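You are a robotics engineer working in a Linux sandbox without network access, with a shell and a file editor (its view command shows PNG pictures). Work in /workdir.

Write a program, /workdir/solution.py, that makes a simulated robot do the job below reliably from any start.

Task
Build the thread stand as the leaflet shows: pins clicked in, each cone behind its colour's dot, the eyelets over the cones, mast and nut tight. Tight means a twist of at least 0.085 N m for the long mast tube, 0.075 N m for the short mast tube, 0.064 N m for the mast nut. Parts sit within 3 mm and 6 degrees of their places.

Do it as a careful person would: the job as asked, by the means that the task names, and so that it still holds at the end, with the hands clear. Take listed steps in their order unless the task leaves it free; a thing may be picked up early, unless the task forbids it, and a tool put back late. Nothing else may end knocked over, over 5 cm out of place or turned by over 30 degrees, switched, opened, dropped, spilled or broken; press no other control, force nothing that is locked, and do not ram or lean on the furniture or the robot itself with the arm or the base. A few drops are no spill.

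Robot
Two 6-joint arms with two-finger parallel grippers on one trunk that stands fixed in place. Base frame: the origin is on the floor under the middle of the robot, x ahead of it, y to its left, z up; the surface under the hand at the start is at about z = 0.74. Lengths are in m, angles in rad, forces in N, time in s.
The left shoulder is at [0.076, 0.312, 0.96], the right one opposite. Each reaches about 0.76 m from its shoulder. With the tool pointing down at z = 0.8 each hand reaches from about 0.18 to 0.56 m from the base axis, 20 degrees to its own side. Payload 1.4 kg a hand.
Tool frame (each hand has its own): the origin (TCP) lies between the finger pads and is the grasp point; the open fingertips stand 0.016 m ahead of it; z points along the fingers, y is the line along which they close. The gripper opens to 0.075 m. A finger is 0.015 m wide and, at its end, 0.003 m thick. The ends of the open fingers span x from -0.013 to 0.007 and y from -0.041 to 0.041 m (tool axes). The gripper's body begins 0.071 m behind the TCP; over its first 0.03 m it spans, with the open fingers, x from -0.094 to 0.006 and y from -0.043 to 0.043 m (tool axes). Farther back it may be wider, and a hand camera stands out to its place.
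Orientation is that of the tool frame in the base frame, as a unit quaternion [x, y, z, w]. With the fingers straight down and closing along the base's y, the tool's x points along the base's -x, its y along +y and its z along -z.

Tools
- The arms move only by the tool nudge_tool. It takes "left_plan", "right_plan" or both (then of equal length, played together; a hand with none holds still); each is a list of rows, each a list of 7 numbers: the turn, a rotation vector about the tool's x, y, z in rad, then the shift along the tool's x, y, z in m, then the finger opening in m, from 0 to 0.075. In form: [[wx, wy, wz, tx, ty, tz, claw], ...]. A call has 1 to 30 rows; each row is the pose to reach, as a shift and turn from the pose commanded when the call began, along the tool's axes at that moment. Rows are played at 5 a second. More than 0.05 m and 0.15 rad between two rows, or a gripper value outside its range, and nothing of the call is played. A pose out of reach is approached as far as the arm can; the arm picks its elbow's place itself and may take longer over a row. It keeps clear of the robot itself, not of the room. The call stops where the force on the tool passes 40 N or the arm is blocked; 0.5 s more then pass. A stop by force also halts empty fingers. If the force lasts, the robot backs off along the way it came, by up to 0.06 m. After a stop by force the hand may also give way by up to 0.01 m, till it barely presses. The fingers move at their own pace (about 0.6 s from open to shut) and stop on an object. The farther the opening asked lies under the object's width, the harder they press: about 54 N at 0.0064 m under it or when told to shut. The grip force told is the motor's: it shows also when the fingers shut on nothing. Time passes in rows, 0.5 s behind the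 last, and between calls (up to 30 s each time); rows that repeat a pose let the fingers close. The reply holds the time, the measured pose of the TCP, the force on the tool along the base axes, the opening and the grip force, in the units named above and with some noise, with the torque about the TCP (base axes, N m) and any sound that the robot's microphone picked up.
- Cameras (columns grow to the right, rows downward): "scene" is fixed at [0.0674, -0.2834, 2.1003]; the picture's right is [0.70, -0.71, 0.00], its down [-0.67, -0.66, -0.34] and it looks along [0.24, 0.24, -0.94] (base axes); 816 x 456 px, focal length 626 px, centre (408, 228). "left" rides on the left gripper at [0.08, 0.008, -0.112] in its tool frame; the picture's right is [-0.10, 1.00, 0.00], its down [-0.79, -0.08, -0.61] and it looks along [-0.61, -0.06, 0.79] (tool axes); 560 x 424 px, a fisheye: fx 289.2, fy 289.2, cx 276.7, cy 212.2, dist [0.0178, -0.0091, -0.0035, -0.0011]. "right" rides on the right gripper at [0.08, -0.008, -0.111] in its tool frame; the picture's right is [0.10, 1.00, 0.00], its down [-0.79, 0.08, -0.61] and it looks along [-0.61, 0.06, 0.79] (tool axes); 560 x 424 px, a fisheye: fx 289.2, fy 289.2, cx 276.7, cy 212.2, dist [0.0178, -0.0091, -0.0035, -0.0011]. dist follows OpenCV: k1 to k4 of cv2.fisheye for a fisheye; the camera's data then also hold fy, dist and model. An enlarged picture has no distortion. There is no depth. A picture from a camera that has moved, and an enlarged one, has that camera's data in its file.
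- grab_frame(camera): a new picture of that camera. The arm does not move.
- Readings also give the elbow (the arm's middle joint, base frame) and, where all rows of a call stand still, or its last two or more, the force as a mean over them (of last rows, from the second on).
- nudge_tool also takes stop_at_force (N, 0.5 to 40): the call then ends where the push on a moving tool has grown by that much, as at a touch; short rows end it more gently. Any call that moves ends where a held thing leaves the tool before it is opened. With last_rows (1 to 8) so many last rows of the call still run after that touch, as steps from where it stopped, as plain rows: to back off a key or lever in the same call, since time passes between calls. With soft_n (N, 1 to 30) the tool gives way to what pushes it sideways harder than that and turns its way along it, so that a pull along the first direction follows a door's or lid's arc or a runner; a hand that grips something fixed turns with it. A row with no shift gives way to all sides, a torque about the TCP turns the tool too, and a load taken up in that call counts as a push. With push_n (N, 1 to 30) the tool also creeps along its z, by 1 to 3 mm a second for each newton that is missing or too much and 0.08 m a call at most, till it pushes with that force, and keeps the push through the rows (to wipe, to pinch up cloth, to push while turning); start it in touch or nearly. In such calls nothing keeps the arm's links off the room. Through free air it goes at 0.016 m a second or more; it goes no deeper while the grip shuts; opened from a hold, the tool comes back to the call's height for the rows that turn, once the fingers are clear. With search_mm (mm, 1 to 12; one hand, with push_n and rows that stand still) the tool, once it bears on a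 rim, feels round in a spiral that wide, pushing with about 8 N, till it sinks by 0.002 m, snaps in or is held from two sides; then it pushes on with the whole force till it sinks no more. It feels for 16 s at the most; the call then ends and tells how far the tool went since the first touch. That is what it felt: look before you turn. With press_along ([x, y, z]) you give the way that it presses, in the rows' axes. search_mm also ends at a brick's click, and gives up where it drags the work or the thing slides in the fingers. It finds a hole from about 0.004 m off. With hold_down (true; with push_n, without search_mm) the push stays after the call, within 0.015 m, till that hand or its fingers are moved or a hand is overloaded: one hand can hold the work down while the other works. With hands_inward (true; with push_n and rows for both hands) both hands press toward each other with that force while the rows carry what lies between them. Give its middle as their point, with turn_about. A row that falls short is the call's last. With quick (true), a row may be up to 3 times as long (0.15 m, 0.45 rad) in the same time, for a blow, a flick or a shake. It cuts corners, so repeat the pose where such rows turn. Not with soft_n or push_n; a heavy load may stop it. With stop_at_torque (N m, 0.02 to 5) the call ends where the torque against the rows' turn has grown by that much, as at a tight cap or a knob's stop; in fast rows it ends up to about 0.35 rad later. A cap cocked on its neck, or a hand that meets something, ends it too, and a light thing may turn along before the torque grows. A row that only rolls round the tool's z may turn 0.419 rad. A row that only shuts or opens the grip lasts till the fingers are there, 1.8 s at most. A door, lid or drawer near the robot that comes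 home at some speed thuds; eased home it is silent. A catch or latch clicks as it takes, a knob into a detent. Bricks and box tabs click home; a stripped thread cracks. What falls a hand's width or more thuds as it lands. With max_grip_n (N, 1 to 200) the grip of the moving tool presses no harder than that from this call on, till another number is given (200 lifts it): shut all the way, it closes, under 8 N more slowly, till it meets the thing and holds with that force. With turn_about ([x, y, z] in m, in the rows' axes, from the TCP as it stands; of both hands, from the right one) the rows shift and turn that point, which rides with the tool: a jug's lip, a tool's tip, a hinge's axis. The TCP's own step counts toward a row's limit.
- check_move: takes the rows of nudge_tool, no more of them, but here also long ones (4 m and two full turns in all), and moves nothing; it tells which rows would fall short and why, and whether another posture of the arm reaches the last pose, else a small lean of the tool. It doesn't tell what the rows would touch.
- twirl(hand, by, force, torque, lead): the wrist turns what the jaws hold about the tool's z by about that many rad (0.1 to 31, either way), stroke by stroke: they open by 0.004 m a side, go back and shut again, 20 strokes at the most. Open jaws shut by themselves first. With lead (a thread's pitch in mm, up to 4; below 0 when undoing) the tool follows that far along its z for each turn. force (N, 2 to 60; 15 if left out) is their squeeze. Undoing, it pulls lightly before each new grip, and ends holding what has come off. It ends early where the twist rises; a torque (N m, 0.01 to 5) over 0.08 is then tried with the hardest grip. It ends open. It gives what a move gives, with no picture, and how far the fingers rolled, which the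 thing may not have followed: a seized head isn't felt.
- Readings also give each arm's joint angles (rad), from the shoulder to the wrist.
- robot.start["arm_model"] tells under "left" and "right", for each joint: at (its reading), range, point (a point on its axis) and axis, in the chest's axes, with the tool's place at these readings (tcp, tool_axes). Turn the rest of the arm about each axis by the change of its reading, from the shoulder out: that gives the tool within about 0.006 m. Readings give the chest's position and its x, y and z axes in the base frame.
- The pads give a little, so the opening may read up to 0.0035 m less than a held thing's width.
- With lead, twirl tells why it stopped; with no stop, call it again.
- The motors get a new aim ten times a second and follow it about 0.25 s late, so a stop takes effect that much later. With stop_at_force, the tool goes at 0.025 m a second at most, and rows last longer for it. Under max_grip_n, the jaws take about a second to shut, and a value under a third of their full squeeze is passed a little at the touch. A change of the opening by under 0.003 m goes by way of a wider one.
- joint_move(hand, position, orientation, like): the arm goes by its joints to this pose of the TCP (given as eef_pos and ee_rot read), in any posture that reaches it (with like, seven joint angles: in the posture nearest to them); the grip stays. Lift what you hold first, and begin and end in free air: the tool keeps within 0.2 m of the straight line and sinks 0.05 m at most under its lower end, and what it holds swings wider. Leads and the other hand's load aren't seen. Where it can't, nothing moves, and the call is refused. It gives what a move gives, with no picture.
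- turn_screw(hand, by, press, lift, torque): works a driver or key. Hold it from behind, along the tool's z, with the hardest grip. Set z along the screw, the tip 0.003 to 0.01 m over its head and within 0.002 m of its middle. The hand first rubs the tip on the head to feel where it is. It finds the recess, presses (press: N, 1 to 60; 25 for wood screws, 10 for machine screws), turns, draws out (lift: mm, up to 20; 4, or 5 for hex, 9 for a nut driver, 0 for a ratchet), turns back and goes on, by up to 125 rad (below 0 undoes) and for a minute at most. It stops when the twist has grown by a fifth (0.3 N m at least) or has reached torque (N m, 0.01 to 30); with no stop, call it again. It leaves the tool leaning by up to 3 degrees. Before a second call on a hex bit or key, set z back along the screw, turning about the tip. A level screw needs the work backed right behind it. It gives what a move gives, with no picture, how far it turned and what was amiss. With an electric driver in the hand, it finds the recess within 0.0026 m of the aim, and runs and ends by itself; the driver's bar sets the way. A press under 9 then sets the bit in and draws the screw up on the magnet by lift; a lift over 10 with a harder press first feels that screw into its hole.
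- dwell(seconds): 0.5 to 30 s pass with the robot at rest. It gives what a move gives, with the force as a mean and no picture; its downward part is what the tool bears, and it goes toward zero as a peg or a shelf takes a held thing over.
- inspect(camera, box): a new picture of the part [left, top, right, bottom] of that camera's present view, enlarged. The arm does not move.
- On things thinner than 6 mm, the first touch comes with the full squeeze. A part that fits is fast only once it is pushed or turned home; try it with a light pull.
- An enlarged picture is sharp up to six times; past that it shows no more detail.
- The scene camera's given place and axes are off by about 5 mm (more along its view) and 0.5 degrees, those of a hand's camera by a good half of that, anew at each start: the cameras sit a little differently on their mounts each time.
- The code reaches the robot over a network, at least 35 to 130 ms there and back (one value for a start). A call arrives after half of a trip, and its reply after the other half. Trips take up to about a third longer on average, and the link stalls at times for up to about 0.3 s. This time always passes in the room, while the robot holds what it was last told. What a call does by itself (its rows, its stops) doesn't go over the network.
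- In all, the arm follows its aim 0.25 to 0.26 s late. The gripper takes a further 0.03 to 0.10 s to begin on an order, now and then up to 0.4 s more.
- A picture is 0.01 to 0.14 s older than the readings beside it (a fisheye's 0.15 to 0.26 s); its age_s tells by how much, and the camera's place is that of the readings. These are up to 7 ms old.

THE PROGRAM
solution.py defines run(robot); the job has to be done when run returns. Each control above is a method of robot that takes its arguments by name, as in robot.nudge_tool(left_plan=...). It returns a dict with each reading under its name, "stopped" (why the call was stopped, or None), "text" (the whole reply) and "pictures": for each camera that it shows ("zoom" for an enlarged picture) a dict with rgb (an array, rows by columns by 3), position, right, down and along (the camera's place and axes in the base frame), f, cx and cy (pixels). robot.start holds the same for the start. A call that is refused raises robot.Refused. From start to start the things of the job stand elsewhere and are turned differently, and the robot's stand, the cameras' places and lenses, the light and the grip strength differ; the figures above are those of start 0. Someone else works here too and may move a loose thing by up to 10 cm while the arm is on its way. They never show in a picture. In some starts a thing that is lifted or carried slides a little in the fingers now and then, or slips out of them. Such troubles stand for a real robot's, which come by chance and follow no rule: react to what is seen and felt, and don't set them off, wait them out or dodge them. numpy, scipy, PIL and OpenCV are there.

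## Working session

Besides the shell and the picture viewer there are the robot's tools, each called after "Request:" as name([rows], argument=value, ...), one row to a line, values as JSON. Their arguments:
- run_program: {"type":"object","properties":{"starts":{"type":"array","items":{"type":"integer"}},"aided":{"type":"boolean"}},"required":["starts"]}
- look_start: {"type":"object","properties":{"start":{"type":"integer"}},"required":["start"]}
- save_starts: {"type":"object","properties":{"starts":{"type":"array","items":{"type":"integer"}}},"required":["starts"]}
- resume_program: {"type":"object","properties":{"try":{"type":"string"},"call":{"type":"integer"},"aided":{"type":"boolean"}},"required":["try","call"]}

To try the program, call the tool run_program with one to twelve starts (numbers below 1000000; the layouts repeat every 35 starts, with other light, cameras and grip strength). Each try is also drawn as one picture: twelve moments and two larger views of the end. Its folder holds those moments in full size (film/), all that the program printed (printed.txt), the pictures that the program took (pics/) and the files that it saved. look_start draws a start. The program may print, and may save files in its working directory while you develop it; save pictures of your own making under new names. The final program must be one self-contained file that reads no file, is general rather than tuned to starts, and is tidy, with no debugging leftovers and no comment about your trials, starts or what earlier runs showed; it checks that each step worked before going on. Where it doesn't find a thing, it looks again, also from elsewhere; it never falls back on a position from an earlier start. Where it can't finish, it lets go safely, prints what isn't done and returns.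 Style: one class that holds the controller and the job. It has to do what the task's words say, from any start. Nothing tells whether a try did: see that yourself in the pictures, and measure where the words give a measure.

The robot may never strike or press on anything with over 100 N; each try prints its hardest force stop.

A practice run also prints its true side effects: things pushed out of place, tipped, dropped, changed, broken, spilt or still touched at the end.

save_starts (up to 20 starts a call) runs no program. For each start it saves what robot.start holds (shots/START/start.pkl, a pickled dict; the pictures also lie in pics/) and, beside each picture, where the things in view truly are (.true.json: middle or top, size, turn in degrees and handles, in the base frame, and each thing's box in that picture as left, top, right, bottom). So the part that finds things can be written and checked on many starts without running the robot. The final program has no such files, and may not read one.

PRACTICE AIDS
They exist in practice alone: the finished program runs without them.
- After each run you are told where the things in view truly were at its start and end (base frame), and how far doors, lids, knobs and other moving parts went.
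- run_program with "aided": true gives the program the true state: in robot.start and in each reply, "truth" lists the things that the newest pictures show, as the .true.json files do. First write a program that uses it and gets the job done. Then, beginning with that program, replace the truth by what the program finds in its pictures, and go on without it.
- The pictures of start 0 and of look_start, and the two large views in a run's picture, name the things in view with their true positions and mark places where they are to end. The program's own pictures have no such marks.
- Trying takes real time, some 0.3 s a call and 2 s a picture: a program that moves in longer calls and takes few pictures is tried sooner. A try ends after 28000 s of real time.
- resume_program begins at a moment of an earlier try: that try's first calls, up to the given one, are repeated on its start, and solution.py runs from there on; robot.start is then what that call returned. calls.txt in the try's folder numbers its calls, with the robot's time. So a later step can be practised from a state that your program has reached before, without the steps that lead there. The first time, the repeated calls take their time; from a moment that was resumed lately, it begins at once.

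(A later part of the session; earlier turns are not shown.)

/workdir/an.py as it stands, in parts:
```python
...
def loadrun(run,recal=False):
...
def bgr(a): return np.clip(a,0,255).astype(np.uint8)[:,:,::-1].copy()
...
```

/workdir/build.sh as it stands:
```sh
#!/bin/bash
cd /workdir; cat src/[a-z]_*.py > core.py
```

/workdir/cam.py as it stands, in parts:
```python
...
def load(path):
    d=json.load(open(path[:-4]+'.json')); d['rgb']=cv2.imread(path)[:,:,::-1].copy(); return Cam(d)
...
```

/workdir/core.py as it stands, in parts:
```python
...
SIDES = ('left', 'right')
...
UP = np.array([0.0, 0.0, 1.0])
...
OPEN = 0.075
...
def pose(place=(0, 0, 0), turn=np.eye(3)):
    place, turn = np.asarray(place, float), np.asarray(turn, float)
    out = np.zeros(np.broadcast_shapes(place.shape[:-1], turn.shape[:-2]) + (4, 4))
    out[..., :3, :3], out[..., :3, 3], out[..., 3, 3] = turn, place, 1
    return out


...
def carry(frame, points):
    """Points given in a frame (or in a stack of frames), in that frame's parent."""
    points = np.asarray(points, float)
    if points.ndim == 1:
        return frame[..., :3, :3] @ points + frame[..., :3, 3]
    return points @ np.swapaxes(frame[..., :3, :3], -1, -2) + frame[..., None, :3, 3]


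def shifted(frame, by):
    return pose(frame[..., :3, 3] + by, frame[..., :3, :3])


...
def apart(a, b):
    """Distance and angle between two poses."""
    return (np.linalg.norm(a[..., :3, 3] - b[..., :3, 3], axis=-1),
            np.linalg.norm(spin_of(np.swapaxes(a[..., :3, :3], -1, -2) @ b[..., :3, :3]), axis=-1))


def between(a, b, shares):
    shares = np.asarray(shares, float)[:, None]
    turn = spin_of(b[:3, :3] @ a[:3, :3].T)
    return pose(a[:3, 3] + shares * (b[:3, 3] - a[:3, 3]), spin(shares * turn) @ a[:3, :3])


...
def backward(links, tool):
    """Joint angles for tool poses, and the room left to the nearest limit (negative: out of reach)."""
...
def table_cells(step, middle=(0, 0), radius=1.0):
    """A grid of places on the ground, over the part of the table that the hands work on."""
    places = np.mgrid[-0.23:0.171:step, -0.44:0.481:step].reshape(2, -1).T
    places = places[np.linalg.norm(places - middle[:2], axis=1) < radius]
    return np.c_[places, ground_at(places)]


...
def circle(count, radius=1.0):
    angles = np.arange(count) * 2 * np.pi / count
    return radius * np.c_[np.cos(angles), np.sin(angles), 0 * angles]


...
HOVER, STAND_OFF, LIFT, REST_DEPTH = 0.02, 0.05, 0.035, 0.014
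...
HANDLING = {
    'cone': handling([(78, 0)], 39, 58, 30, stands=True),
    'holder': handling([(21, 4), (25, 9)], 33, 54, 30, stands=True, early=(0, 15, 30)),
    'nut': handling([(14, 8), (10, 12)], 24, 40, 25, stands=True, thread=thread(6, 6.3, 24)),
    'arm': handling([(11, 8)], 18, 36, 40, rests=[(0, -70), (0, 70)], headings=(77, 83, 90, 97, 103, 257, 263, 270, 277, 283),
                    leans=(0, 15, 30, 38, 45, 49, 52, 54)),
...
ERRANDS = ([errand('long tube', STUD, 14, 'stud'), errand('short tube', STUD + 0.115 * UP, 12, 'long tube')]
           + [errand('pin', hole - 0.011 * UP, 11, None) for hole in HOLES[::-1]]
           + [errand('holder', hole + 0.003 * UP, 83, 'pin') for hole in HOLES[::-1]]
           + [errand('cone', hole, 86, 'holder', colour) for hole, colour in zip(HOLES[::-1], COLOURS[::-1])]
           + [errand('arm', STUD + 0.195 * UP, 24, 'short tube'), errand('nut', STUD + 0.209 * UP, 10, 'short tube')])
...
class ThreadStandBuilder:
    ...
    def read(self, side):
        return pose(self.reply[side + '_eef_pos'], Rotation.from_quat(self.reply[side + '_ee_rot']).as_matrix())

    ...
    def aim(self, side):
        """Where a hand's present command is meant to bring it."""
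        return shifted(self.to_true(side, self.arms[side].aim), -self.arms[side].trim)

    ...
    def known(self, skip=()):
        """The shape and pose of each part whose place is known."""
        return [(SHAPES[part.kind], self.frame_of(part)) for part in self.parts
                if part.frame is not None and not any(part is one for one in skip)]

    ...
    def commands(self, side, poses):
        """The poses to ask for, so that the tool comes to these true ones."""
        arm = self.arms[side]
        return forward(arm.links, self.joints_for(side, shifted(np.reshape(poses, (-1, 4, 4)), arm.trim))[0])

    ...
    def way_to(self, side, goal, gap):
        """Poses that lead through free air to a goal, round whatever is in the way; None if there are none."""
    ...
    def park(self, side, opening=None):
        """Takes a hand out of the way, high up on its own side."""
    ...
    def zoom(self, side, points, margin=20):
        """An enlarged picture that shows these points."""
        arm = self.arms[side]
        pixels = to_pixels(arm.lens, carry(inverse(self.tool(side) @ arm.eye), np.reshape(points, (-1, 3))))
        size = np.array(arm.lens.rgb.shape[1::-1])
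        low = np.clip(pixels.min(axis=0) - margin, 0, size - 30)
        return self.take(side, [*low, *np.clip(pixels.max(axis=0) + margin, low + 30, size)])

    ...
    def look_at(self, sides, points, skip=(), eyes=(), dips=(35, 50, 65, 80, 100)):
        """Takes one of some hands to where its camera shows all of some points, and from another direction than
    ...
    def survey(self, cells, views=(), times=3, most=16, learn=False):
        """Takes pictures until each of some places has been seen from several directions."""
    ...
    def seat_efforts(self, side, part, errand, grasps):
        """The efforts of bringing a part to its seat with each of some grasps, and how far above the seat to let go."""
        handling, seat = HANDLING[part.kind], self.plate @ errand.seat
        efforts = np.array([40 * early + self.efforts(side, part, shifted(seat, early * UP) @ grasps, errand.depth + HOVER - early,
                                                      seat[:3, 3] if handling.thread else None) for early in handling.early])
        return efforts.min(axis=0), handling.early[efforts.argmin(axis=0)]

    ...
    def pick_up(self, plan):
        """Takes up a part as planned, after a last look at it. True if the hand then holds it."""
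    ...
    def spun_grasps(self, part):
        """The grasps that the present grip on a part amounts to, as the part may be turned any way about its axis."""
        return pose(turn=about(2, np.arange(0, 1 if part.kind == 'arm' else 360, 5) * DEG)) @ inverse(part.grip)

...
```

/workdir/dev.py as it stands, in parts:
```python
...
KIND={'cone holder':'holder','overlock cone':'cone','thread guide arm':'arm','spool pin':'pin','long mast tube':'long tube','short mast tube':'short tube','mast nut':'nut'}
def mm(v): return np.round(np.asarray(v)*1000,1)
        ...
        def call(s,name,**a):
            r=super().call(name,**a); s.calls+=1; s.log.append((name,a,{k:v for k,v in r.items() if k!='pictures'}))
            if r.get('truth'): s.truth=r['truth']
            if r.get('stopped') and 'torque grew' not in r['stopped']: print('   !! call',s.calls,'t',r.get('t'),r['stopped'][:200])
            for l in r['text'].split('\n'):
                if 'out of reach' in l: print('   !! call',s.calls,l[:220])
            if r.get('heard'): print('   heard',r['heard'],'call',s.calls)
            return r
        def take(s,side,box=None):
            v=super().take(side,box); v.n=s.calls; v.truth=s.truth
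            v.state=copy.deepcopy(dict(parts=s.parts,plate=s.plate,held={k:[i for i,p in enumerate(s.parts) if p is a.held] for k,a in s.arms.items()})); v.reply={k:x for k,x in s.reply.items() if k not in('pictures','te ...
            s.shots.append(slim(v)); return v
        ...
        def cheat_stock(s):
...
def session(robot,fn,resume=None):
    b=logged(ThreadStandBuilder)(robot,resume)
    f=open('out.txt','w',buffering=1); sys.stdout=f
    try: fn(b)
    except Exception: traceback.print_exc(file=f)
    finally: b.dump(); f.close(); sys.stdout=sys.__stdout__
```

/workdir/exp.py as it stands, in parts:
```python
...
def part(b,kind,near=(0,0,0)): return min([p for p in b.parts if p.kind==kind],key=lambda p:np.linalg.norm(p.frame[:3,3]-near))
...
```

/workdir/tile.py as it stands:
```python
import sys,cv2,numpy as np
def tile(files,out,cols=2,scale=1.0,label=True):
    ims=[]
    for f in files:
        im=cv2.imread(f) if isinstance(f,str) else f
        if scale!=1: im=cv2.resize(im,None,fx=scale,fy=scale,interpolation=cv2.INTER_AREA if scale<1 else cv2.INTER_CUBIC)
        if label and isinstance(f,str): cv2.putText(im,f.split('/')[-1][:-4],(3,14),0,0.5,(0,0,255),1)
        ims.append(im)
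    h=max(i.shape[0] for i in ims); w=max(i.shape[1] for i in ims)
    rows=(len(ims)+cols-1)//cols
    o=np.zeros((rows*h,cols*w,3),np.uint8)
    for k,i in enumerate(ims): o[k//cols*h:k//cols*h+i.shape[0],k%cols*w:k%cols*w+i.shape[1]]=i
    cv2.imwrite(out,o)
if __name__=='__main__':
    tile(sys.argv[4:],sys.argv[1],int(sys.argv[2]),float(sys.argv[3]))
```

```bash
cd /workdir; cat an.py fake.py | head -150; cat /tmp/a14.py; cat /tmp/s.py; python - <<'E'
import pickle
L=pickle.load(open('/workdir/runs/029_start323/log.pkl','rb'))
for t in L['views'][-3]['truth'][:40]:
    if t['tilt']>20: print(t)
E
```

```text
import sys; sys.path.insert(0,'/workdir')
from dev import *
from tile import tile
np.set_printoptions(precision=3,suppress=True,linewidth=200)
def loadrun(run,recal=False):
    D=pickle.load(open(f'/workdir/runs/{run}/log.pkl','rb'))
    b=ThreadStandBuilder(Record(start=D['start']))
    for s in SIDES: b.arms[s].__dict__.update(D['arms'][s])
    V=[]; b.base=D.get('base')
    import glob
    fs=sorted([f for f in glob.glob(f'/workdir/runs/{run}/pics/*.png') if not f.split('/')[-1].startswith('000')],key=lambda f:int(f.split('/')[-1].split('_')[0]))
    for k,d in enumerate(D['views']):
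        v=Record(**d); V.append(v)
        if 'rgb' not in d:
            v.file=fs[k]; v.rgb=cv2.imread(fs[k])[:,:,::-1].copy()
            if v.whole: b.reply=v.reply; v.past_hand=v.free=b.free_mask(v.side)
        v.whole=hasattr(v,'free') or d.get('whole',False); v.maps={}; v.reach=getattr(v,"reach",0.5); v.pose0=v.pose; b.place_view(v)
    if recal:
        import re
        for a in b.arms.values(): a.eye=a.mount; a.eye_shifts=[]; a.sightings=[]; a.fit=np.r_[a.fit[:9],np.zeros(9)]; a.masks.clear()
        for v in V[:recal if recal>1 else 24]:
            if not v.whole: break
            b.learn_from(v)
        for v in V:
            b.place_view(v)
            if v.whole and hasattr(v,'reply'): b.reply=v.reply; v.free=b.free_mask(v.side)*unhidden(v,v.pose,b.trunk(v.side))
    b.reply=[r for n,a,r in D['log'] if 'left_eef_pos' in r][-1]; b.saved=D['parts']
    return b,V,D['log']
def bgr(a): return np.clip(a,0,255).astype(np.uint8)[:,:,::-1].copy()
def overlay(v,items,gain=0.8,scale=1):
    im=bgr(255*(v.rgb/255)**gain)
    if scale!=1: im=cv2.resize(im,None,fx=scale,fy=scale,interpolation=cv2.INTER_CUBIC)
    for kind,F in items:
        ln=outline(SHAPES[kind],F,v,[])
        for q in ln.pixels: cv2.circle(im,tuple(np.rint(((q+.5)*scale-.5)*16).astype(int)),10,(0,0,255),-1,cv2.LINE_AA,4)
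    return im
def crop(v,items,centre,half=0.04,out=200):
    c=project(v,centre); h=half*v.f/np.linalg.norm(centre-v.pose[:3,3]); k=out/(2*h)
    M=np.array([[k,0,out/2-k*c[0]],[0,k,out/2-k*c[1]]]); im=bgr(cv2.warpAffine(255*(v.rgb/255)**0.7,M,(out,out),flags=cv2.INTER_CUBIC))
    for kind,F in items:
        for q in outline(SHAPES[kind],F,v,[]).pixels: cv2.circle(im,tuple(np.rint((M@[*q,1])*16).astype(int)),10,(0,0,255),-1,cv2.LINE_AA,4)
    return im
def sideview(v,origin,ex,ey,xr,yr,res,grid=0.01,gain=1):
    xs=np.arange(xr[0],xr[1],res); ys=np.arange(yr[1],yr[0],-res)
    P=np.array(origin)+xs[None,:,None]*np.array(ex)+ys[:,None,None]*np.array(ey)
    im=bgr(255*(np.maximum(sample(v.rgb,project(v,P)),0)/255)**(1/gain))
    ov=im.copy()
    for k in range(int(np.ceil(xr[0]/grid)),int(xr[1]/grid)+1):
        x=int(round((k*grid-xr[0])/res)); cv2.line(ov,(x,0),(x,len(ys)),(0,255,255) if k else (0,0,255),1); cv2.putText(im,'%d'%round(k*grid*1000),(x+1,10),0,0.33,(255,0,255),1);cv2.putText(ov,'%d'%round(k*grid*1000),(x+1,10),0,0.33,(255,0,255),1)
    for k in range(int(np.ceil(yr[0]/grid)),int(yr[1]/grid)+1):
        y=int(round((yr[1]-k*grid)/res)); cv2.line(ov,(0,y),(len(xs),y),(0,255,255) if k else (0,0,255),1); cv2.putText(im,'%d'%round(k*grid*1000),(1,y-1),0,0.33,(255,0,255),1);cv2.putText(ov,'%d'%round(k*grid*1000),(1,y-1),0,0.33,(255,0,255),1)
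    return cv2.addWeighted(im,0.7,ov,0.3,0)

def truth_of(run):
    import fake
    T,O=fake.layout(int(run.split('start')[1])%35); out=[]
    for t in T:
        if t['name'] in KIND:
            k=KIND[t['name']]; c=np.array(t['centre'])-O; col=None
            if k=='cone': col=[['green','red'],['blue','yellow']][int(c[0]>-0.098)][int(c[1]<-0.222)]
            out.append(Record(kind=k,centre=c,tilt=t['tilt'],yaw=t['yaw'],colour=col))
    return out

def restore(b,v):
    b.parts=v.state['parts']; b.stud=b.parts[0]; b.plate=v.state['plate']; b.reply=v.reply; b.searching=False
    for k,a in b.arms.items(): a.held=b.parts[v.state['held'][k][0]] if v.state['held'][k] else None; a.aim=b.read(k)
# offline stand-in for planning checks: perfect arms, synthetic marks
from dev import *
import cam
def layout(s):
    T=cam.truth(s); lt=[t for t in T if t['name']=='long mast tube'][0]
    return T,np.array([lt['centre'][0]-0.045,lt['centre'][1]+0.18,0.769])
class Fake(ThreadStandBuilder):
    def __init__(s,n):
        st=pickle.load(open(f'/workdir/shots/{n}/start.pkl','rb')); super().__init__(Record(start=st)); s.reply=dict(st); s.T,s.O=layout(n); s.t=0; s.pics=0
    def call(s,name,**a):
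        if name=='nudge_tool':
            for side in SIDES:
                if side+'_plan' in a:
                    p=a[side+'_plan']; r=p[-1]; T=s.arms[side].aim@pose(r[3:6],spin(r[:3])); s.t+=0.5+0.2*len(p)
                    s.reply[side+'_eef_pos']=T[:3,3]; s.reply[side+'_ee_rot']=Rotation.from_matrix(T[:3,:3]).as_quat(); s.reply[side+'_finger_gap']=r[6]
            s.reply['stopped']=None; s.reply['text']=''
            return s.reply
    def take(s,side,box=None):
        arm=s.arms[side]; v=Record(**vars(arm.lens)); v.past_hand=s.free_mask(side); v.side=side; v.gap=s.gap(side); v.q=backward(arm.links,s.read(side))[0]; s.pics+=1
        return s.place_view(v)
    def learn_from(s,v): s.arms[v.side].sightings.append(0); return s.place_view(v)
    def find_plate(s,side):
        old=core.plate_in; core.plate_in=lambda v,h:s.arms[side].root@pose(s.O)
        try: return super().find_plate(side)
        finally: core.plate_in=old
LYING={6:None,7:None,17:None}
def stock(b,n,lie=None):
    "fills in the parts from the truth"
    b.searching=False
    for s in SIDES: b.arms[s].root=pose(-b.O)
    b.leaflet=carry(pose([0.15,-0.02,TABLE]),LEAFLET/1000)
    for t in b.T:
        if t['name'] not in KIND: continue
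        k=KIND[t['name']]; c=np.array(t['centre'])-b.O; col=None; sh=SHAPES[k]
        if k=='cone': col=[['green','red'],['blue','yellow']][int(c[0]>-0.098)][int(c[1]<-0.222)]
        p=[p for p in b.parts if p.kind==k and p.frame is None and p.colour==col][0]
        if t['tilt']>60: ax=np.r_[np.cos(lie),np.sin(lie),-0.12]
        elif t['tilt']>5:
            d=np.array([-1,0,0]) if c[0]<-0.185 else np.array([0,1,0]); ax=d*np.sin(t['tilt']*DEG)+UP*np.cos(t['tilt']*DEG)
        else: ax=UP
        F=resting(sh,c,ax) if k!='arm' else pose(c-sh.middle); p.frame=shifted(F,c-carry(F,sh.middle))
    for p in b.parts[1:]:
        for place in HANDLING[p.kind].rests: p.home=p.frame; b.fixtures.append(carry(p.frame,[*place,0])*[1,1,0]+BOARD*UP+SHAPES['rest'].cloud)
from an import *
import glob,sys,time
# survey-level candidates of holders and nuts against the truth
for run in sys.argv[1:]:
    b,V,L=loadrun(run)
    lt=[t for t in b.robot.start['truth'] if t['name']=='long mast tube']; O=np.array([lt[0]['centre'][0]-0.045,lt[0]['centre'][1]+0.18,0.769])
    k=next(k for k,v in enumerate(V) if not v.whole); views=[v for v in V[:k-1]]; T=max([v.truth for v in views],key=len)
    for p in b.parts[1:5]: p.frame=[q for q in V[k+7].state['parts'] if q.colour==p.colour][0].frame
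    t0=time.time(); s=run[-3:]
    found=b.candidates('holder',None,7,views,table_cells(0.005)); done=[]
    for one in found:
        m=carry(one.frame,SHAPES['holder'].middle)
        if any(np.linalg.norm(m-d)<0.028 for d in done): continue
        done.append(m); t=min([t for t in T if t['name'] in KIND],key=lambda t:np.linalg.norm(np.array(t['centre'])-O-m)); d=np.linalg.norm((np.array(t['centre'])-O-m)[:2])
        s+=' | %.2f t%d %s'%(one.score,np.arccos(min(1,one.frame[2,2]))/DEG,('T%d e%d'%(t['tilt'],d*1000)) if d<0.02 and t['name']=='cone holder' else 'FALSE '+(t['name'][:6] if d<0.03 else ''))
    print(s,'%.0fs'%(time.time()-t0),flush=True)
import re,sys
for f in sys.argv[1:]:
    out=[]; extra=[]
    for l in open(f):
        if re.match(r'^[a-z].* t \d',l) and 'call' in l: out.append([l.split(' t ')[0]+('*' if 'array' in l else ''),''])
        elif not out: continue
        elif l.startswith('  pick'): out[-1][1]+='(%s)'%l.split()[-2]
        elif l.startswith('  hover'): out[-1][1]+='h'
        elif l.startswith('   held'): out[-1][1]+=l.split()[1]
        elif 'PECK' in l: out[-1][1]+='P'
        elif 'WIGGLE' in l: out[-1][1]+='W'
        elif l.startswith('    closer'): out[-1][1]+='c'
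        elif l.startswith('   cand'): out[-1][1]+='?'
        elif l.startswith('  seen'): out[-1][1]+='s'
        elif l.startswith('  tighten'): out[-1][1]+='T'
        elif l.startswith('  plate'): out[-1][1]+=' plate'+re.sub(r'\s+',' ',l[l.index('['):].strip())
        elif '!!' in l: out[-1][1]+='!'
        elif 'heard' in l: out[-1][1]+='<'+l.split('heard ')[1].split(' call')[0].replace('snap','S')+'>'
        elif l.startswith(('Stopped','While','Trace')): extra.append(l.strip())
    print(f.split('/')[1],'; '.join(a+b for a,b in out),*extra)
{'name': 'overlock cone', 'centre': [0.323, -0.157, 0.773], 'size': [0.052, 0.052, 0.1], 'yaw': -25.0, 'tilt': 95, 'foot_top_z': [0.739, 0.807]}
```

```bash
cd /workdir; cat >> dev.py <<'E'

def toss(b,side,way,k):
    "plays a way with the fingers opening from row k on"
    arm=b.arms[side]; rows=[]
    for ends in itertools.pairwise([arm.aim,*b.commands(side,way)]):
        (distance, angle), swing = apart(*ends), np.ptp(backward(arm.links, np.array(ends))[0][:, :4], axis=0).max()
        count = max(1, int(np.ceil(max(distance / 0.049, angle / 0.147, min(swing, 1) / 0.2))))
        rows.extend(between(*ends, np.arange(1, count + 1) / count))
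    rows=rows[:18]; k=min(k,len(rows)-1); plan=b.rows(side,rows,0.0); plan[k:,6]=HANDLING[arm.held.kind].opening+0.01
    b.call('nudge_tool',**{side+'_plan':plan.tolist()}); arm.aim=b.read(side); arm.opening=plan[-1,6]; return len(rows),k
def drop_data(b,seed,kinds):
    b.cheat_stock(); rnd=np.random.default_rng(seed); dropped=[]
    for e in [ERRANDS[k] for k in kinds]:
        try:
            plan=b.plan([p for p in b.parts if (p.kind,p.colour)==(e.kind,e.colour) and p.frame is not None],e); side,part=plan.side,plan.part
            b.find_again=lambda *a:None
            if not b.pick_up(plan): continue
            g=b.spun_grasps(part); ef=b.seat_efforts(side,part,e,g[None])[0][0]; goal=shifted(e.seat,(e.depth+HOVER)*UP)@g[ef.argmin()]
            way=b.way_to(side,goal,0.02) or [shifted(b.aim(side),0.05*UP)]
            r=toss(b,side,way,int(rnd.integers(0,9))); print('drop',e.name,r); b.arms[side].held=None; part.frame=None; dropped.append(part)
            b.park(side,OPEN)
        except RuntimeError as x: print('fail',x)
    b.searching=True; print('SURVEY from view',len(b.shots)); views=b.survey(table_cells(0.04),times=4); print('SURVEY to view',len(b.shots))
    T={}
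    for v in views:
        for t in v.truth:
            if t['name'] in KIND: T[(t['name'],tuple(np.round(t['centre'],2)))]=t
    for t in T.values():
        c=np.array(t['centre'])-b.O; k=KIND[t['name']]
        if all(np.linalg.norm(carry(F,sh.middle)-c)>0.012 for sh,F in b.known()):
            print('LOST',k,mm(c),t['tilt'],t['yaw'],'view',len(b.shots)); eyes=[]; sides=SIDES
            if c[2]<-0.1: continue
            for _ in range(3):
                side=b.look_at(sides,c+circle(4,0.03),(),eyes)
                if side: sides=[side]; eyes.append(b.take(side).pose[:3,3]); b.zoom(side,c+circle(8,0.065))
E
cat > solution.py <<'E'
import sys; sys.path.insert(0,'/workdir')
from dev import *
def run(robot):
    seed=int(abs(robot.start['left_eef_pos'][0])*1e4)
    session(robot,lambda b:drop_data(b,seed,[0,1,2,3,14,10,15]))
E
./build.sh; python -c "import dev"
```

```text
(no output)
```

Request:
run_program(starts=[400,403,409,414,421,428], aided=true)

```text
start 400: the program ran to its end; ended at 371 s after 231 calls; force stops 0; side effects: none; picture: runs/030_start400/film.png
truly, at the start (base frame, m): cone holder middle [0.297, 0.161, 0.762], turned -107.0 degrees; cone holder middle [0.433, 0.119, 0.768], turned -172.0 degrees; cone holder middle [0.496, 0.212, 0.768], turned 118.0 degrees; cone holder middle [0.601, 0.037, 0.768], turned 11.0 degrees; overlock cone middle [0.458, -0.331, 0.801], turned 8.0 degrees; overlock cone middle [0.365, -0.26, 0.801], turned -90.0 degrees; overlock cone middle [0.365, -0.345, 0.801], turned -90.0 degrees; overlock cone middle [0.45, -0.26, 0.801], turned -90.0 degrees; thread guide arm middle [0.387, -0.08, 0.766], turned -90.0 degrees; spool pin middle [0.51, 0.1, 0.801], turned -90.0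 degrees; spool pin middle [0.51, 0.148, 0.801], turned -90.0 degrees; spool pin middle [0.56, 0.124, 0.801], turned -90.0 degrees; spool pin middle [0.56, 0.172, 0.801], turned -90.0 degrees; long mast tube middle [0.55, -0.26, 0.814], turned -90.0 degrees; short mast tube middle [0.55, -0.33, 0.803], turned -90.0 degrees; mast nut middle [0.58, 0.2, 0.758], turned -90.0 degrees
truly, at the end (base frame, m): cone holder middle [0.297, 0.161, 0.762], turned -107.0 degrees; cone holder middle [0.433, 0.119, 0.768], turned -172.0 degrees; cone holder middle [0.496, 0.212, 0.768], turned 118.0 degrees; cone holder middle [0.601, 0.037, 0.768], turned 11.0 degrees; overlock cone middle [0.458, -0.331, 0.801], turned 8.0 degrees; overlock cone middle [0.365, -0.26, 0.801], turned -90.0 degrees; overlock cone middle [0.365, -0.345, 0.801], turned -90.0 degrees; overlock cone middle [0.495, -0.201, 0.819], turned -93.0 degrees; thread guide arm middle [0.387, -0.08, 0.766], turned -90.0 degrees; spool pin middle [0.51, 0.1, 0.801], turned -90.0 degrees; spool pin middle [0.51, 0.148, 0.801], turned -63.0 degrees; spool pin middle [0.56, 0.124, 0.801], turned -90.0 degrees; spool pin middle [0.56, 0.172, 0.801], turned -89.0 degrees; long mast tube middle [0.548, -0.08, 0.837], turned 165.0 degrees; short mast tube middle [0.565, -0.306, 0.803], turned -86.0 degrees; mast nut middle [0.544, 0.191, 0.758], turned -52.0 degrees

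start 403: the program ran to its end; ended at 415 s after 235 calls; force stops 0; side effects: none; picture: runs/030_start403/film.png
truly, at the start (base frame, m): cone holder middle [0.244, 0.056, 0.757], turned -153.0 degrees; cone holder middle [0.497, 0.337, 0.757], turned -56.0 degrees; cone holder middle [0.431, 0.323, 0.757], turned 139.0 degrees; cone holder middle [0.31, 0.246, 0.768], turned 108.0 degrees; overlock cone middle [0.4, -0.295, 0.801], turned -90.0 degrees; overlock cone middle [0.315, -0.21, 0.801], turned -90.0 degrees; overlock cone middle [0.315, -0.295, 0.801], turned -90.0 degrees; overlock cone middle [0.4, -0.21, 0.801], turned -90.0 degrees; thread guide arm middle [0.337, -0.03, 0.766], turned -90.0 degrees; spool pin middle [0.46, 0.15, 0.801], turned -90.0 degrees; spool pin middle [0.46, 0.198, 0.801], turned -90.0 degrees; spool pin middle [0.51, 0.174, 0.801], turned -90.0 degrees; spool pin middle [0.51, 0.222, 0.801], turned -90.0 degrees; long mast tube middle [0.5, -0.21, 0.814], turned -90.0 degrees; short mast tube middle [0.5, -0.28, 0.803], turned -90.0 degrees; mast nut middle [0.53, 0.25, 0.758], turned -90.0 degrees
truly, at the end (base frame, m): cone holder middle [0.244, 0.056, 0.757], turned -153.0 degrees; cone holder middle [0.497, 0.337, 0.757], turned -56.0 degrees; cone holder middle [0.431, 0.323, 0.757], turned 139.0 degrees; cone holder middle [0.31, 0.246, 0.768], turned 108.0 degrees; overlock cone middle [0.4, -0.295, 0.801], turned -90.0 degrees; overlock cone middle [0.315, -0.21, 0.801], turned -90.0 degrees; overlock cone middle [0.315, -0.295, 0.801], turned -90.0 degrees; overlock cone middle [0.607, -0.222, 0.762], turned -12.0 degrees; thread guide arm middle [0.391, -0.032, 0.78],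 turned -106.0 degrees; spool pin middle [0.46, 0.15, 0.801], turned -90.0 degrees; spool pin middle [0.483, 0.247, 0.762], turned -13.0 degrees; spool pin middle [0.51, 0.174, 0.801], turned -90.0 degrees; spool pin middle [0.481, 0.018, 0.775], turned -5.0 degrees; long mast tube middle [0.433, -0.08, 0.777], turned -46.0 degrees; short mast tube middle [0.5, -0.28, 0.803], turned -90.0 degrees; mast nut middle [0.537, 0.169, 0.758], turned -72.0 degrees

start 409: the program ran to its end; ended at 397 s after 249 calls; force stops 0; side effects: none; picture: runs/030_start409/film.png
truly, at the start (base frame, m): cone holder middle [0.585, 0.215, 0.757], turned 95.0 degrees; cone holder middle [0.255, 0.303, 0.763], turned 63.0 degrees; cone holder middle [0.251, 0.216, 0.763], turned 131.0 degrees; cone holder middle [0.609, 0.295, 0.757], turned -107.0 degrees; overlock cone middle [0.4, -0.295, 0.801], turned -90.0 degrees; overlock cone middle [0.315, -0.21, 0.801], turned -90.0 degrees; overlock cone middle [0.296, -0.302, 0.801], turned -167.0 degrees; overlock cone middle [0.4, -0.21, 0.801], turned -90.0 degrees; thread guide arm middle [0.337, -0.03, 0.766], turned -90.0 degrees; spool pin middle [0.46, 0.15, 0.801], turned -90.0 degrees; spool pin middle [0.46, 0.198, 0.801], turned -90.0 degrees; spool pin middle [0.51, 0.174, 0.801], turned -90.0 degrees; spool pin middle [0.51, 0.222, 0.801], turned -90.0 degrees; long mast tube middle [0.5, -0.21, 0.814], turned -90.0 degrees; short mast tube middle [0.5, -0.28, 0.803], turned -90.0 degrees; mast nut middle [0.53, 0.25, 0.758], turned -90.0 degrees
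truly, at the end (base frame, m): cone holder middle [0.585, 0.215, 0.757], turned 95.0 degrees; cone holder middle [0.255, 0.303, 0.763], turned 63.0 degrees; cone holder middle [0.251, 0.216, 0.763], turned 131.0 degrees; cone holder middle [0.609, 0.295, 0.757], turned -107.0 degrees; overlock cone middle [0.4, -0.295, 0.801], turned -90.0 degrees; overlock cone middle [0.315, -0.21, 0.801], turned -90.0 degrees; overlock cone middle [0.296, -0.302, 0.801], turned -167.0 degrees; overlock cone middle [0.455, -0.122, 0.819], turned -105.0 degrees; thread guide arm middle [0.486, -0.052, 0.803], turned -88.0 degrees; spool pin middle [0.46, 0.15, 0.801], turned -90.0 degrees; spool pin middle [0.46, 0.198, 0.801], turned -90.0 degrees; spool pin middle [0.51, 0.174, 0.801], turned -90.0 degrees; spool pin middle [0.5, 0.093, 0.773], turned -3.0 degrees; long mast tube middle [0.424, -0.016, 0.777], turned 49.0 degrees; short mast tube middle [0.492, 0.032, 0.776], turned 33.0 degrees; mast nut middle [0.531, 0.25, 0.758], turned -90.0 degrees

start 414: the program ran to its end; ended at 366 s after 216 calls; force stops 0; side effects: none; picture: runs/030_start414/film.png
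truly, at the start (base frame, m): cone holder middle [0.511, 0.31, 0.757], turned 41.0 degrees; cone holder middle [0.248, 0.141, 0.763], turned -96.0 degrees; cone holder middle [0.252, -0.107, 0.764], turned -20.0 degrees; cone holder middle [0.245, 0.068, 0.762], turned 70.0 degrees; overlock cone middle [0.4, -0.295, 0.801], turned -90.0 degrees; overlock cone middle [0.315, -0.21, 0.801], turned -90.0 degrees; overlock cone middle [0.315, -0.295, 0.801], turned -90.0 degrees; overlock cone middle [0.4, -0.21, 0.801], turned -90.0 degrees; thread guide arm middle [0.337, -0.03, 0.766], turned -90.0 degrees; spool pin middle [0.46, 0.15, 0.801], turned -90.0 degrees; spool pin middle [0.46, 0.198, 0.801], turned -90.0 degrees; spool pin middle [0.51, 0.174, 0.801], turned -90.0 degrees; spool pin middle [0.51, 0.222, 0.801], turned -90.0 degrees; long mast tube middle [0.5, -0.21, 0.814], turned -90.0 degrees; short mast tube middle [0.5, -0.28, 0.803], turned -90.0 degrees; mast nut middle [0.548, 0.229, 0.758], turned 157.0 degrees
truly, at the end (base frame, m): cone holder middle [0.511, 0.31, 0.757], turned 41.0 degrees; cone holder middle [0.248, 0.141, 0.763], turned -96.0 degrees; cone holder middle [0.252, -0.107, 0.764], turned -20.0 degrees; cone holder middle [0.245, 0.068, 0.762], turned 70.0 degrees; overlock cone middle [0.4, -0.295, 0.801], turned -90.0 degrees; overlock cone middle [0.315, -0.21, 0.801], turned -90.0 degrees; overlock cone middle [0.315, -0.295, 0.801], turned -90.0 degrees; overlock cone middle [0.449, -0.241, 0.801], turned -90.0 degrees; thread guide arm middle [0.46, -0.023, 0.776], turned -100.0 degrees; spool pin middle [0.46, 0.15, 0.801], turned -90.0 degrees; spool pin middle [0.46, 0.198, 0.801], turned -89.0 degrees;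 spool pin middle [0.51, 0.174, 0.801], turned -90.0 degrees; spool pin middle [0.51, 0.21, 0.805], turned -101.0 degrees; long mast tube middle [0.557, -0.041, 0.763], turned -154.0 degrees; short mast tube middle [0.534, -0.156, 0.803], turned -75.0 degrees; mast nut middle [0.553, 0.235, 0.758], turned 159.0 degrees
truly, parts that move: white mailer left inner wall turns from 90 (shut) to 0 (open) degrees: 0 at the start, 0 to 0 on the way, 0 at the end

start 421: the program ran to its end; ended at 381 s after 235 calls; force stops 0; side effects: none; picture: runs/030_start421/film.png
truly, at the start (base frame, m): cone holder middle [0.298, 0.25, 0.763], turned -159.0 degrees; cone holder middle [0.319, 0.034, 0.768], turned -150.0 degrees; cone holder middle [0.297, 0.164, 0.762], turned 140.0 degrees; cone holder middle [0.513, 0.318, 0.757], turned 78.0 degrees; overlock cone middle [0.45, -0.295, 0.801], turned -90.0 degrees; overlock cone middle [0.365, -0.21, 0.801], turned -90.0 degrees; overlock cone middle [0.365, -0.295, 0.801], turned -90.0 degrees; overlock cone middle [0.45, -0.21, 0.801], turned -90.0 degrees; thread guide arm middle [0.387, -0.03, 0.766], turned -90.0 degrees; spool pin middle [0.51, 0.15, 0.801], turned -90.0 degrees; spool pin middle [0.51, 0.198, 0.801], turned -90.0 degrees; spool pin middle [0.56, 0.174, 0.801], turned -90.0 degrees; spool pin middle [0.56, 0.222, 0.801], turned -90.0 degrees; long mast tube middle [0.55, -0.21, 0.814], turned -90.0 degrees; short mast tube middle [0.55, -0.28, 0.803], turned -90.0 degrees; mast nut middle [0.58, 0.25, 0.758], turned -90.0 degrees
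truly, at the end (base frame, m): cone holder middle [0.298, 0.25, 0.763], turned -159.0 degrees; cone holder middle [0.319, 0.034, 0.768], turned -150.0 degrees; cone holder middle [0.297, 0.164, 0.762], turned 140.0 degrees; cone holder middle [0.513, 0.318, 0.757], turned 78.0 degrees; overlock cone middle [0.45, -0.295, 0.801], turned -90.0 degrees; overlock cone middle [0.365, -0.21, 0.801], turned -90.0 degrees; overlock cone middle [0.365, -0.295, 0.801], turned -90.0 degrees; overlock cone middle [0.509, -0.121, 0.819], turned -110.0 degrees; thread guide arm middle [0.436, -0.05, 0.766], turned -87.0 degrees; spool pin middle [0.51, 0.15, 0.801], turned -90.0 degrees; spool pin middle [0.439, 0.019, 0.757], turned 19.0 degrees; spool pin middle [0.56, 0.174, 0.801], turned -90.0 degrees; spool pin middle [0.561, 0.222, 0.801], turned -101.0 degrees; long mast tube middle [0.55, -0.21, 0.814], turned -90.0 degrees; short mast tube middle [0.517, 0.035, 0.776], turned -157.0 degrees; mast nut middle [0.58, 0.25, 0.758], turned -90.0 degrees

start 428: the program ran to its end; ended at 428 s after 248 calls; force stops 0; side effects: none; picture: runs/030_start428/film.png
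truly, at the start (base frame, m): cone holder middle [0.413, 0.341, 0.757], turned -180.0 degrees; cone holder middle [0.21, 0.292, 0.764], turned -119.0 degrees; cone holder middle [0.527, 0.32, 0.757], turned 78.0 degrees; cone holder middle [0.217, 0.163, 0.768], turned 104.0 degrees; overlock cone middle [0.35, -0.295, 0.801], turned -90.0 degrees; overlock cone middle [0.265, -0.21, 0.801], turned -90.0 degrees; overlock cone middle [0.247, -0.306, 0.801], turned -67.0 degrees; overlock cone middle [0.35, -0.21, 0.801], turned -90.0 degrees; thread guide arm middle [0.287, -0.03, 0.766], turned -90.0 degrees; spool pin middle [0.41, 0.15, 0.801], turned -90.0 degrees; spool pin middle [0.41, 0.198, 0.801], turned -90.0 degrees; spool pin middle [0.46, 0.174, 0.801], turned -90.0 degrees; spool pin middle [0.46, 0.222, 0.801], turned -90.0 degrees; long mast tube middle [0.45, -0.21, 0.814], turned -90.0 degrees; short mast tube middle [0.45, -0.28, 0.803], turned -90.0 degrees; mast nut middle [0.47, 0.264, 0.758], turned -6.0 degrees
truly, at the end (base frame, m): cone holder middle [0.413, 0.341, 0.757], turned -180.0 degrees; cone holder middle [0.21, 0.292, 0.764], turned -119.0 degrees; cone holder middle [0.527, 0.32, 0.757], turned 78.0 degrees; cone holder middle [0.217, 0.163, 0.768], turned 104.0 degrees; overlock cone middle [0.35, -0.296, 0.801], turned -90.0 degrees; overlock cone middle [0.265, -0.21, 0.801], turned -90.0 degrees; overlock cone middle [0.247, -0.306, 0.801], turned -67.0 degrees; overlock cone middle [0.406, -0.24, 0.773], turned 174.0 degrees; thread guide arm middle [0.288, -0.03, 0.766], turned -90.0 degrees; spool pin middle [0.41, 0.15, 0.801], turned -90.0 degrees; spool pin middle [0.416, 0.198, 0.812], turned -90.0 degrees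; spool pin middle [0.46, 0.174, 0.801], turned -90.0 degrees; spool pin middle [0.457, 0.031, 0.775], turned 162.0 degrees; long mast tube middle [0.456, -0.176, 0.814], turned -87.0 degrees; short mast tube middle [0.481, -0.201, 0.803], turned -79.0 degrees; mast nut middle [0.489, 0.044, 0.758], turned 7.0 degrees
```

```bash
cd /workdir; for d in runs/030_*; do echo $d; grep -E "^(drop|LOST|SURVEY|fail|Trace)" $d/out.txt | tr '\n' ';'; echo; done
```

```text
runs/030_start400
drop long tube (6, 5);drop short tube (8, 1);drop pin (17, 4);drop pin (14, 4);fail no grip reaches the arm and its seat;drop blue cone (4, 2);drop nut (17, 4);SURVEY from view 30;SURVEY to view 46;LOST cone [ -10. -121.   50.] 0 -93.0 view 46;LOST pin [  5. 228.  32.] 0 -63.0 view 52;LOST pin [ 55. 252.  32.] 0 -89.0 view 58;LOST long tube [43.  0. 68.] 0 165.0 view 64;LOST short tube [  60. -226.   34.] 0 -86.0 view 70;LOST nut [ 39. 271. -11.] 180 -52.0 view 76;
runs/030_start403
drop long tube (6, 5);drop short tube (8, 0);drop pin (16, 8);drop pin (14, 4);drop arm (10, 3);drop blue cone (5, 4);drop nut (16, 8);SURVEY from view 30;SURVEY to view 46;LOST cone [ 152. -192.   -7.] 95 -12.0 view 46;LOST arm [-64.  -2.  11.] 10 -106.0 view 52;LOST pin [ 28. 277.  -7.] 98 -13.0 view 58;LOST pin [26. 48.  6.] 92 -5.0 view 64;LOST long tube [-22. -50.   8.] 90 -46.0 view 70;LOST short tube [  45. -250.   34.] 0 -90.0 view 76;LOST nut [ 82. 199. -11.] 0 -72.0 view 82;
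runs/030_start409
drop long tube (6, 5);drop short tube (8, 7);drop pin (16, 6);drop pin (14, 2);drop arm (9, 5);drop blue cone (5, 4);drop nut (17, 0);SURVEY from view 32;SURVEY to view 48;LOST cone [  0. -92.  50.] 0 -105.0 view 48;LOST arm [ 31. -22.  34.] 83 -88.0 view 54;LOST pin [  5. 228.  32.] 0 -90.0 view 60;LOST pin [ 45. 123.   4.] 90 -3.0 view 66;LOST long tube [-31.  14.   8.] 90 49.0 view 72;LOST short tube [37. 62.  7.] 90 33.0 view 78;LOST nut [ 76. 280. -11.] 0 -90.0 view 84;
runs/030_start414
drop long tube (6, 5);drop short tube (8, 3);drop pin (16, 4);drop pin (14, 3);drop arm (9, 7);SURVEY from view 29;SURVEY to view 45;LOST cone [  -6. -211.   32.] 0 -90.0 view 45;LOST arm [5. 7. 7.] 0 -100.0 view 51;LOST pin [  5. 228.  32.] 0 -89.0 view 57;LOST pin [ 55. 240.  36.] 15 -101.0 view 63;LOST long tube [102. -11.  -6.] 107 -154.0 view 63;LOST short tube [  79. -126.   34.] 0 -75.0 view 69;
runs/030_start421
drop long tube (6, 0);drop short tube (8, 7);drop pin (16, 3);drop pin (14, 7);drop arm (10, 2);drop blue cone (5, 4);SURVEY from view 30;SURVEY to view 46;LOST cone [  4. -91.  50.] 0 -110.0 view 46;LOST arm [-69. -20.  -3.] 26 -87.0 view 52;LOST pin [-66.  49. -12.] 92 19.0 view 58;LOST pin [ 56. 252.  32.] 0 -101.0 view 64;LOST long tube [  45. -180.   45.] 0 -90.0 view 70;LOST short tube [12. 65.  7.] 90 -157.0 view 76;
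runs/030_start428
drop long tube (6, 1);drop short tube (8, 2);drop pin (16, 7);drop pin (14, 1);drop arm (9, 2);drop blue cone (5, 2);drop nut (16, 8);SURVEY from view 30;SURVEY to view 46;LOST cone [   1. -210.    4.] 95 174.0 view 46;LOST arm [-117.    0.   -3.] 0 -90.0 view 52;LOST pin [ 11. 228.  43.] 0 -90.0 view 58;LOST pin [52. 61.  6.] 92 162.0 view 64;LOST long tube [  51. -146.   45.] 0 -87.0 view 70;LOST short tube [  76. -171.   34.] 0 -79.0 view 76;LOST nut [ 84.  74. -11.] 0 7.0 view 82;
```

```bash
cd /workdir; cat > /tmp/v30.py <<'E'
from an import *
import re
ims=[]
for run,ks in (('030_start403',(52,58,64,70)),('030_start409',(54,66,72,78)),('030_start414',(51,63)),('030_start421',(52,58,76)),('030_start428',(58,64))):
    b,V,L=loadrun(run)
    for k in ks:
        v=V[k+1]; im=bgr(v.rgb); s=300/max(im.shape[:2]); im=cv2.resize(im,None,fx=s,fy=s,interpolation=cv2.INTER_AREA); cv2.putText(im,run[-3:]+' %d'%k,(2,12),0,0.45,(0,0,255),1); ims.append(im)
tile(ims,'/tmp/o.png',5)
E
PYTHONPATH=$PYTHONPATH:/workdir python /tmp/v30.py
```

```text
(no output)
```

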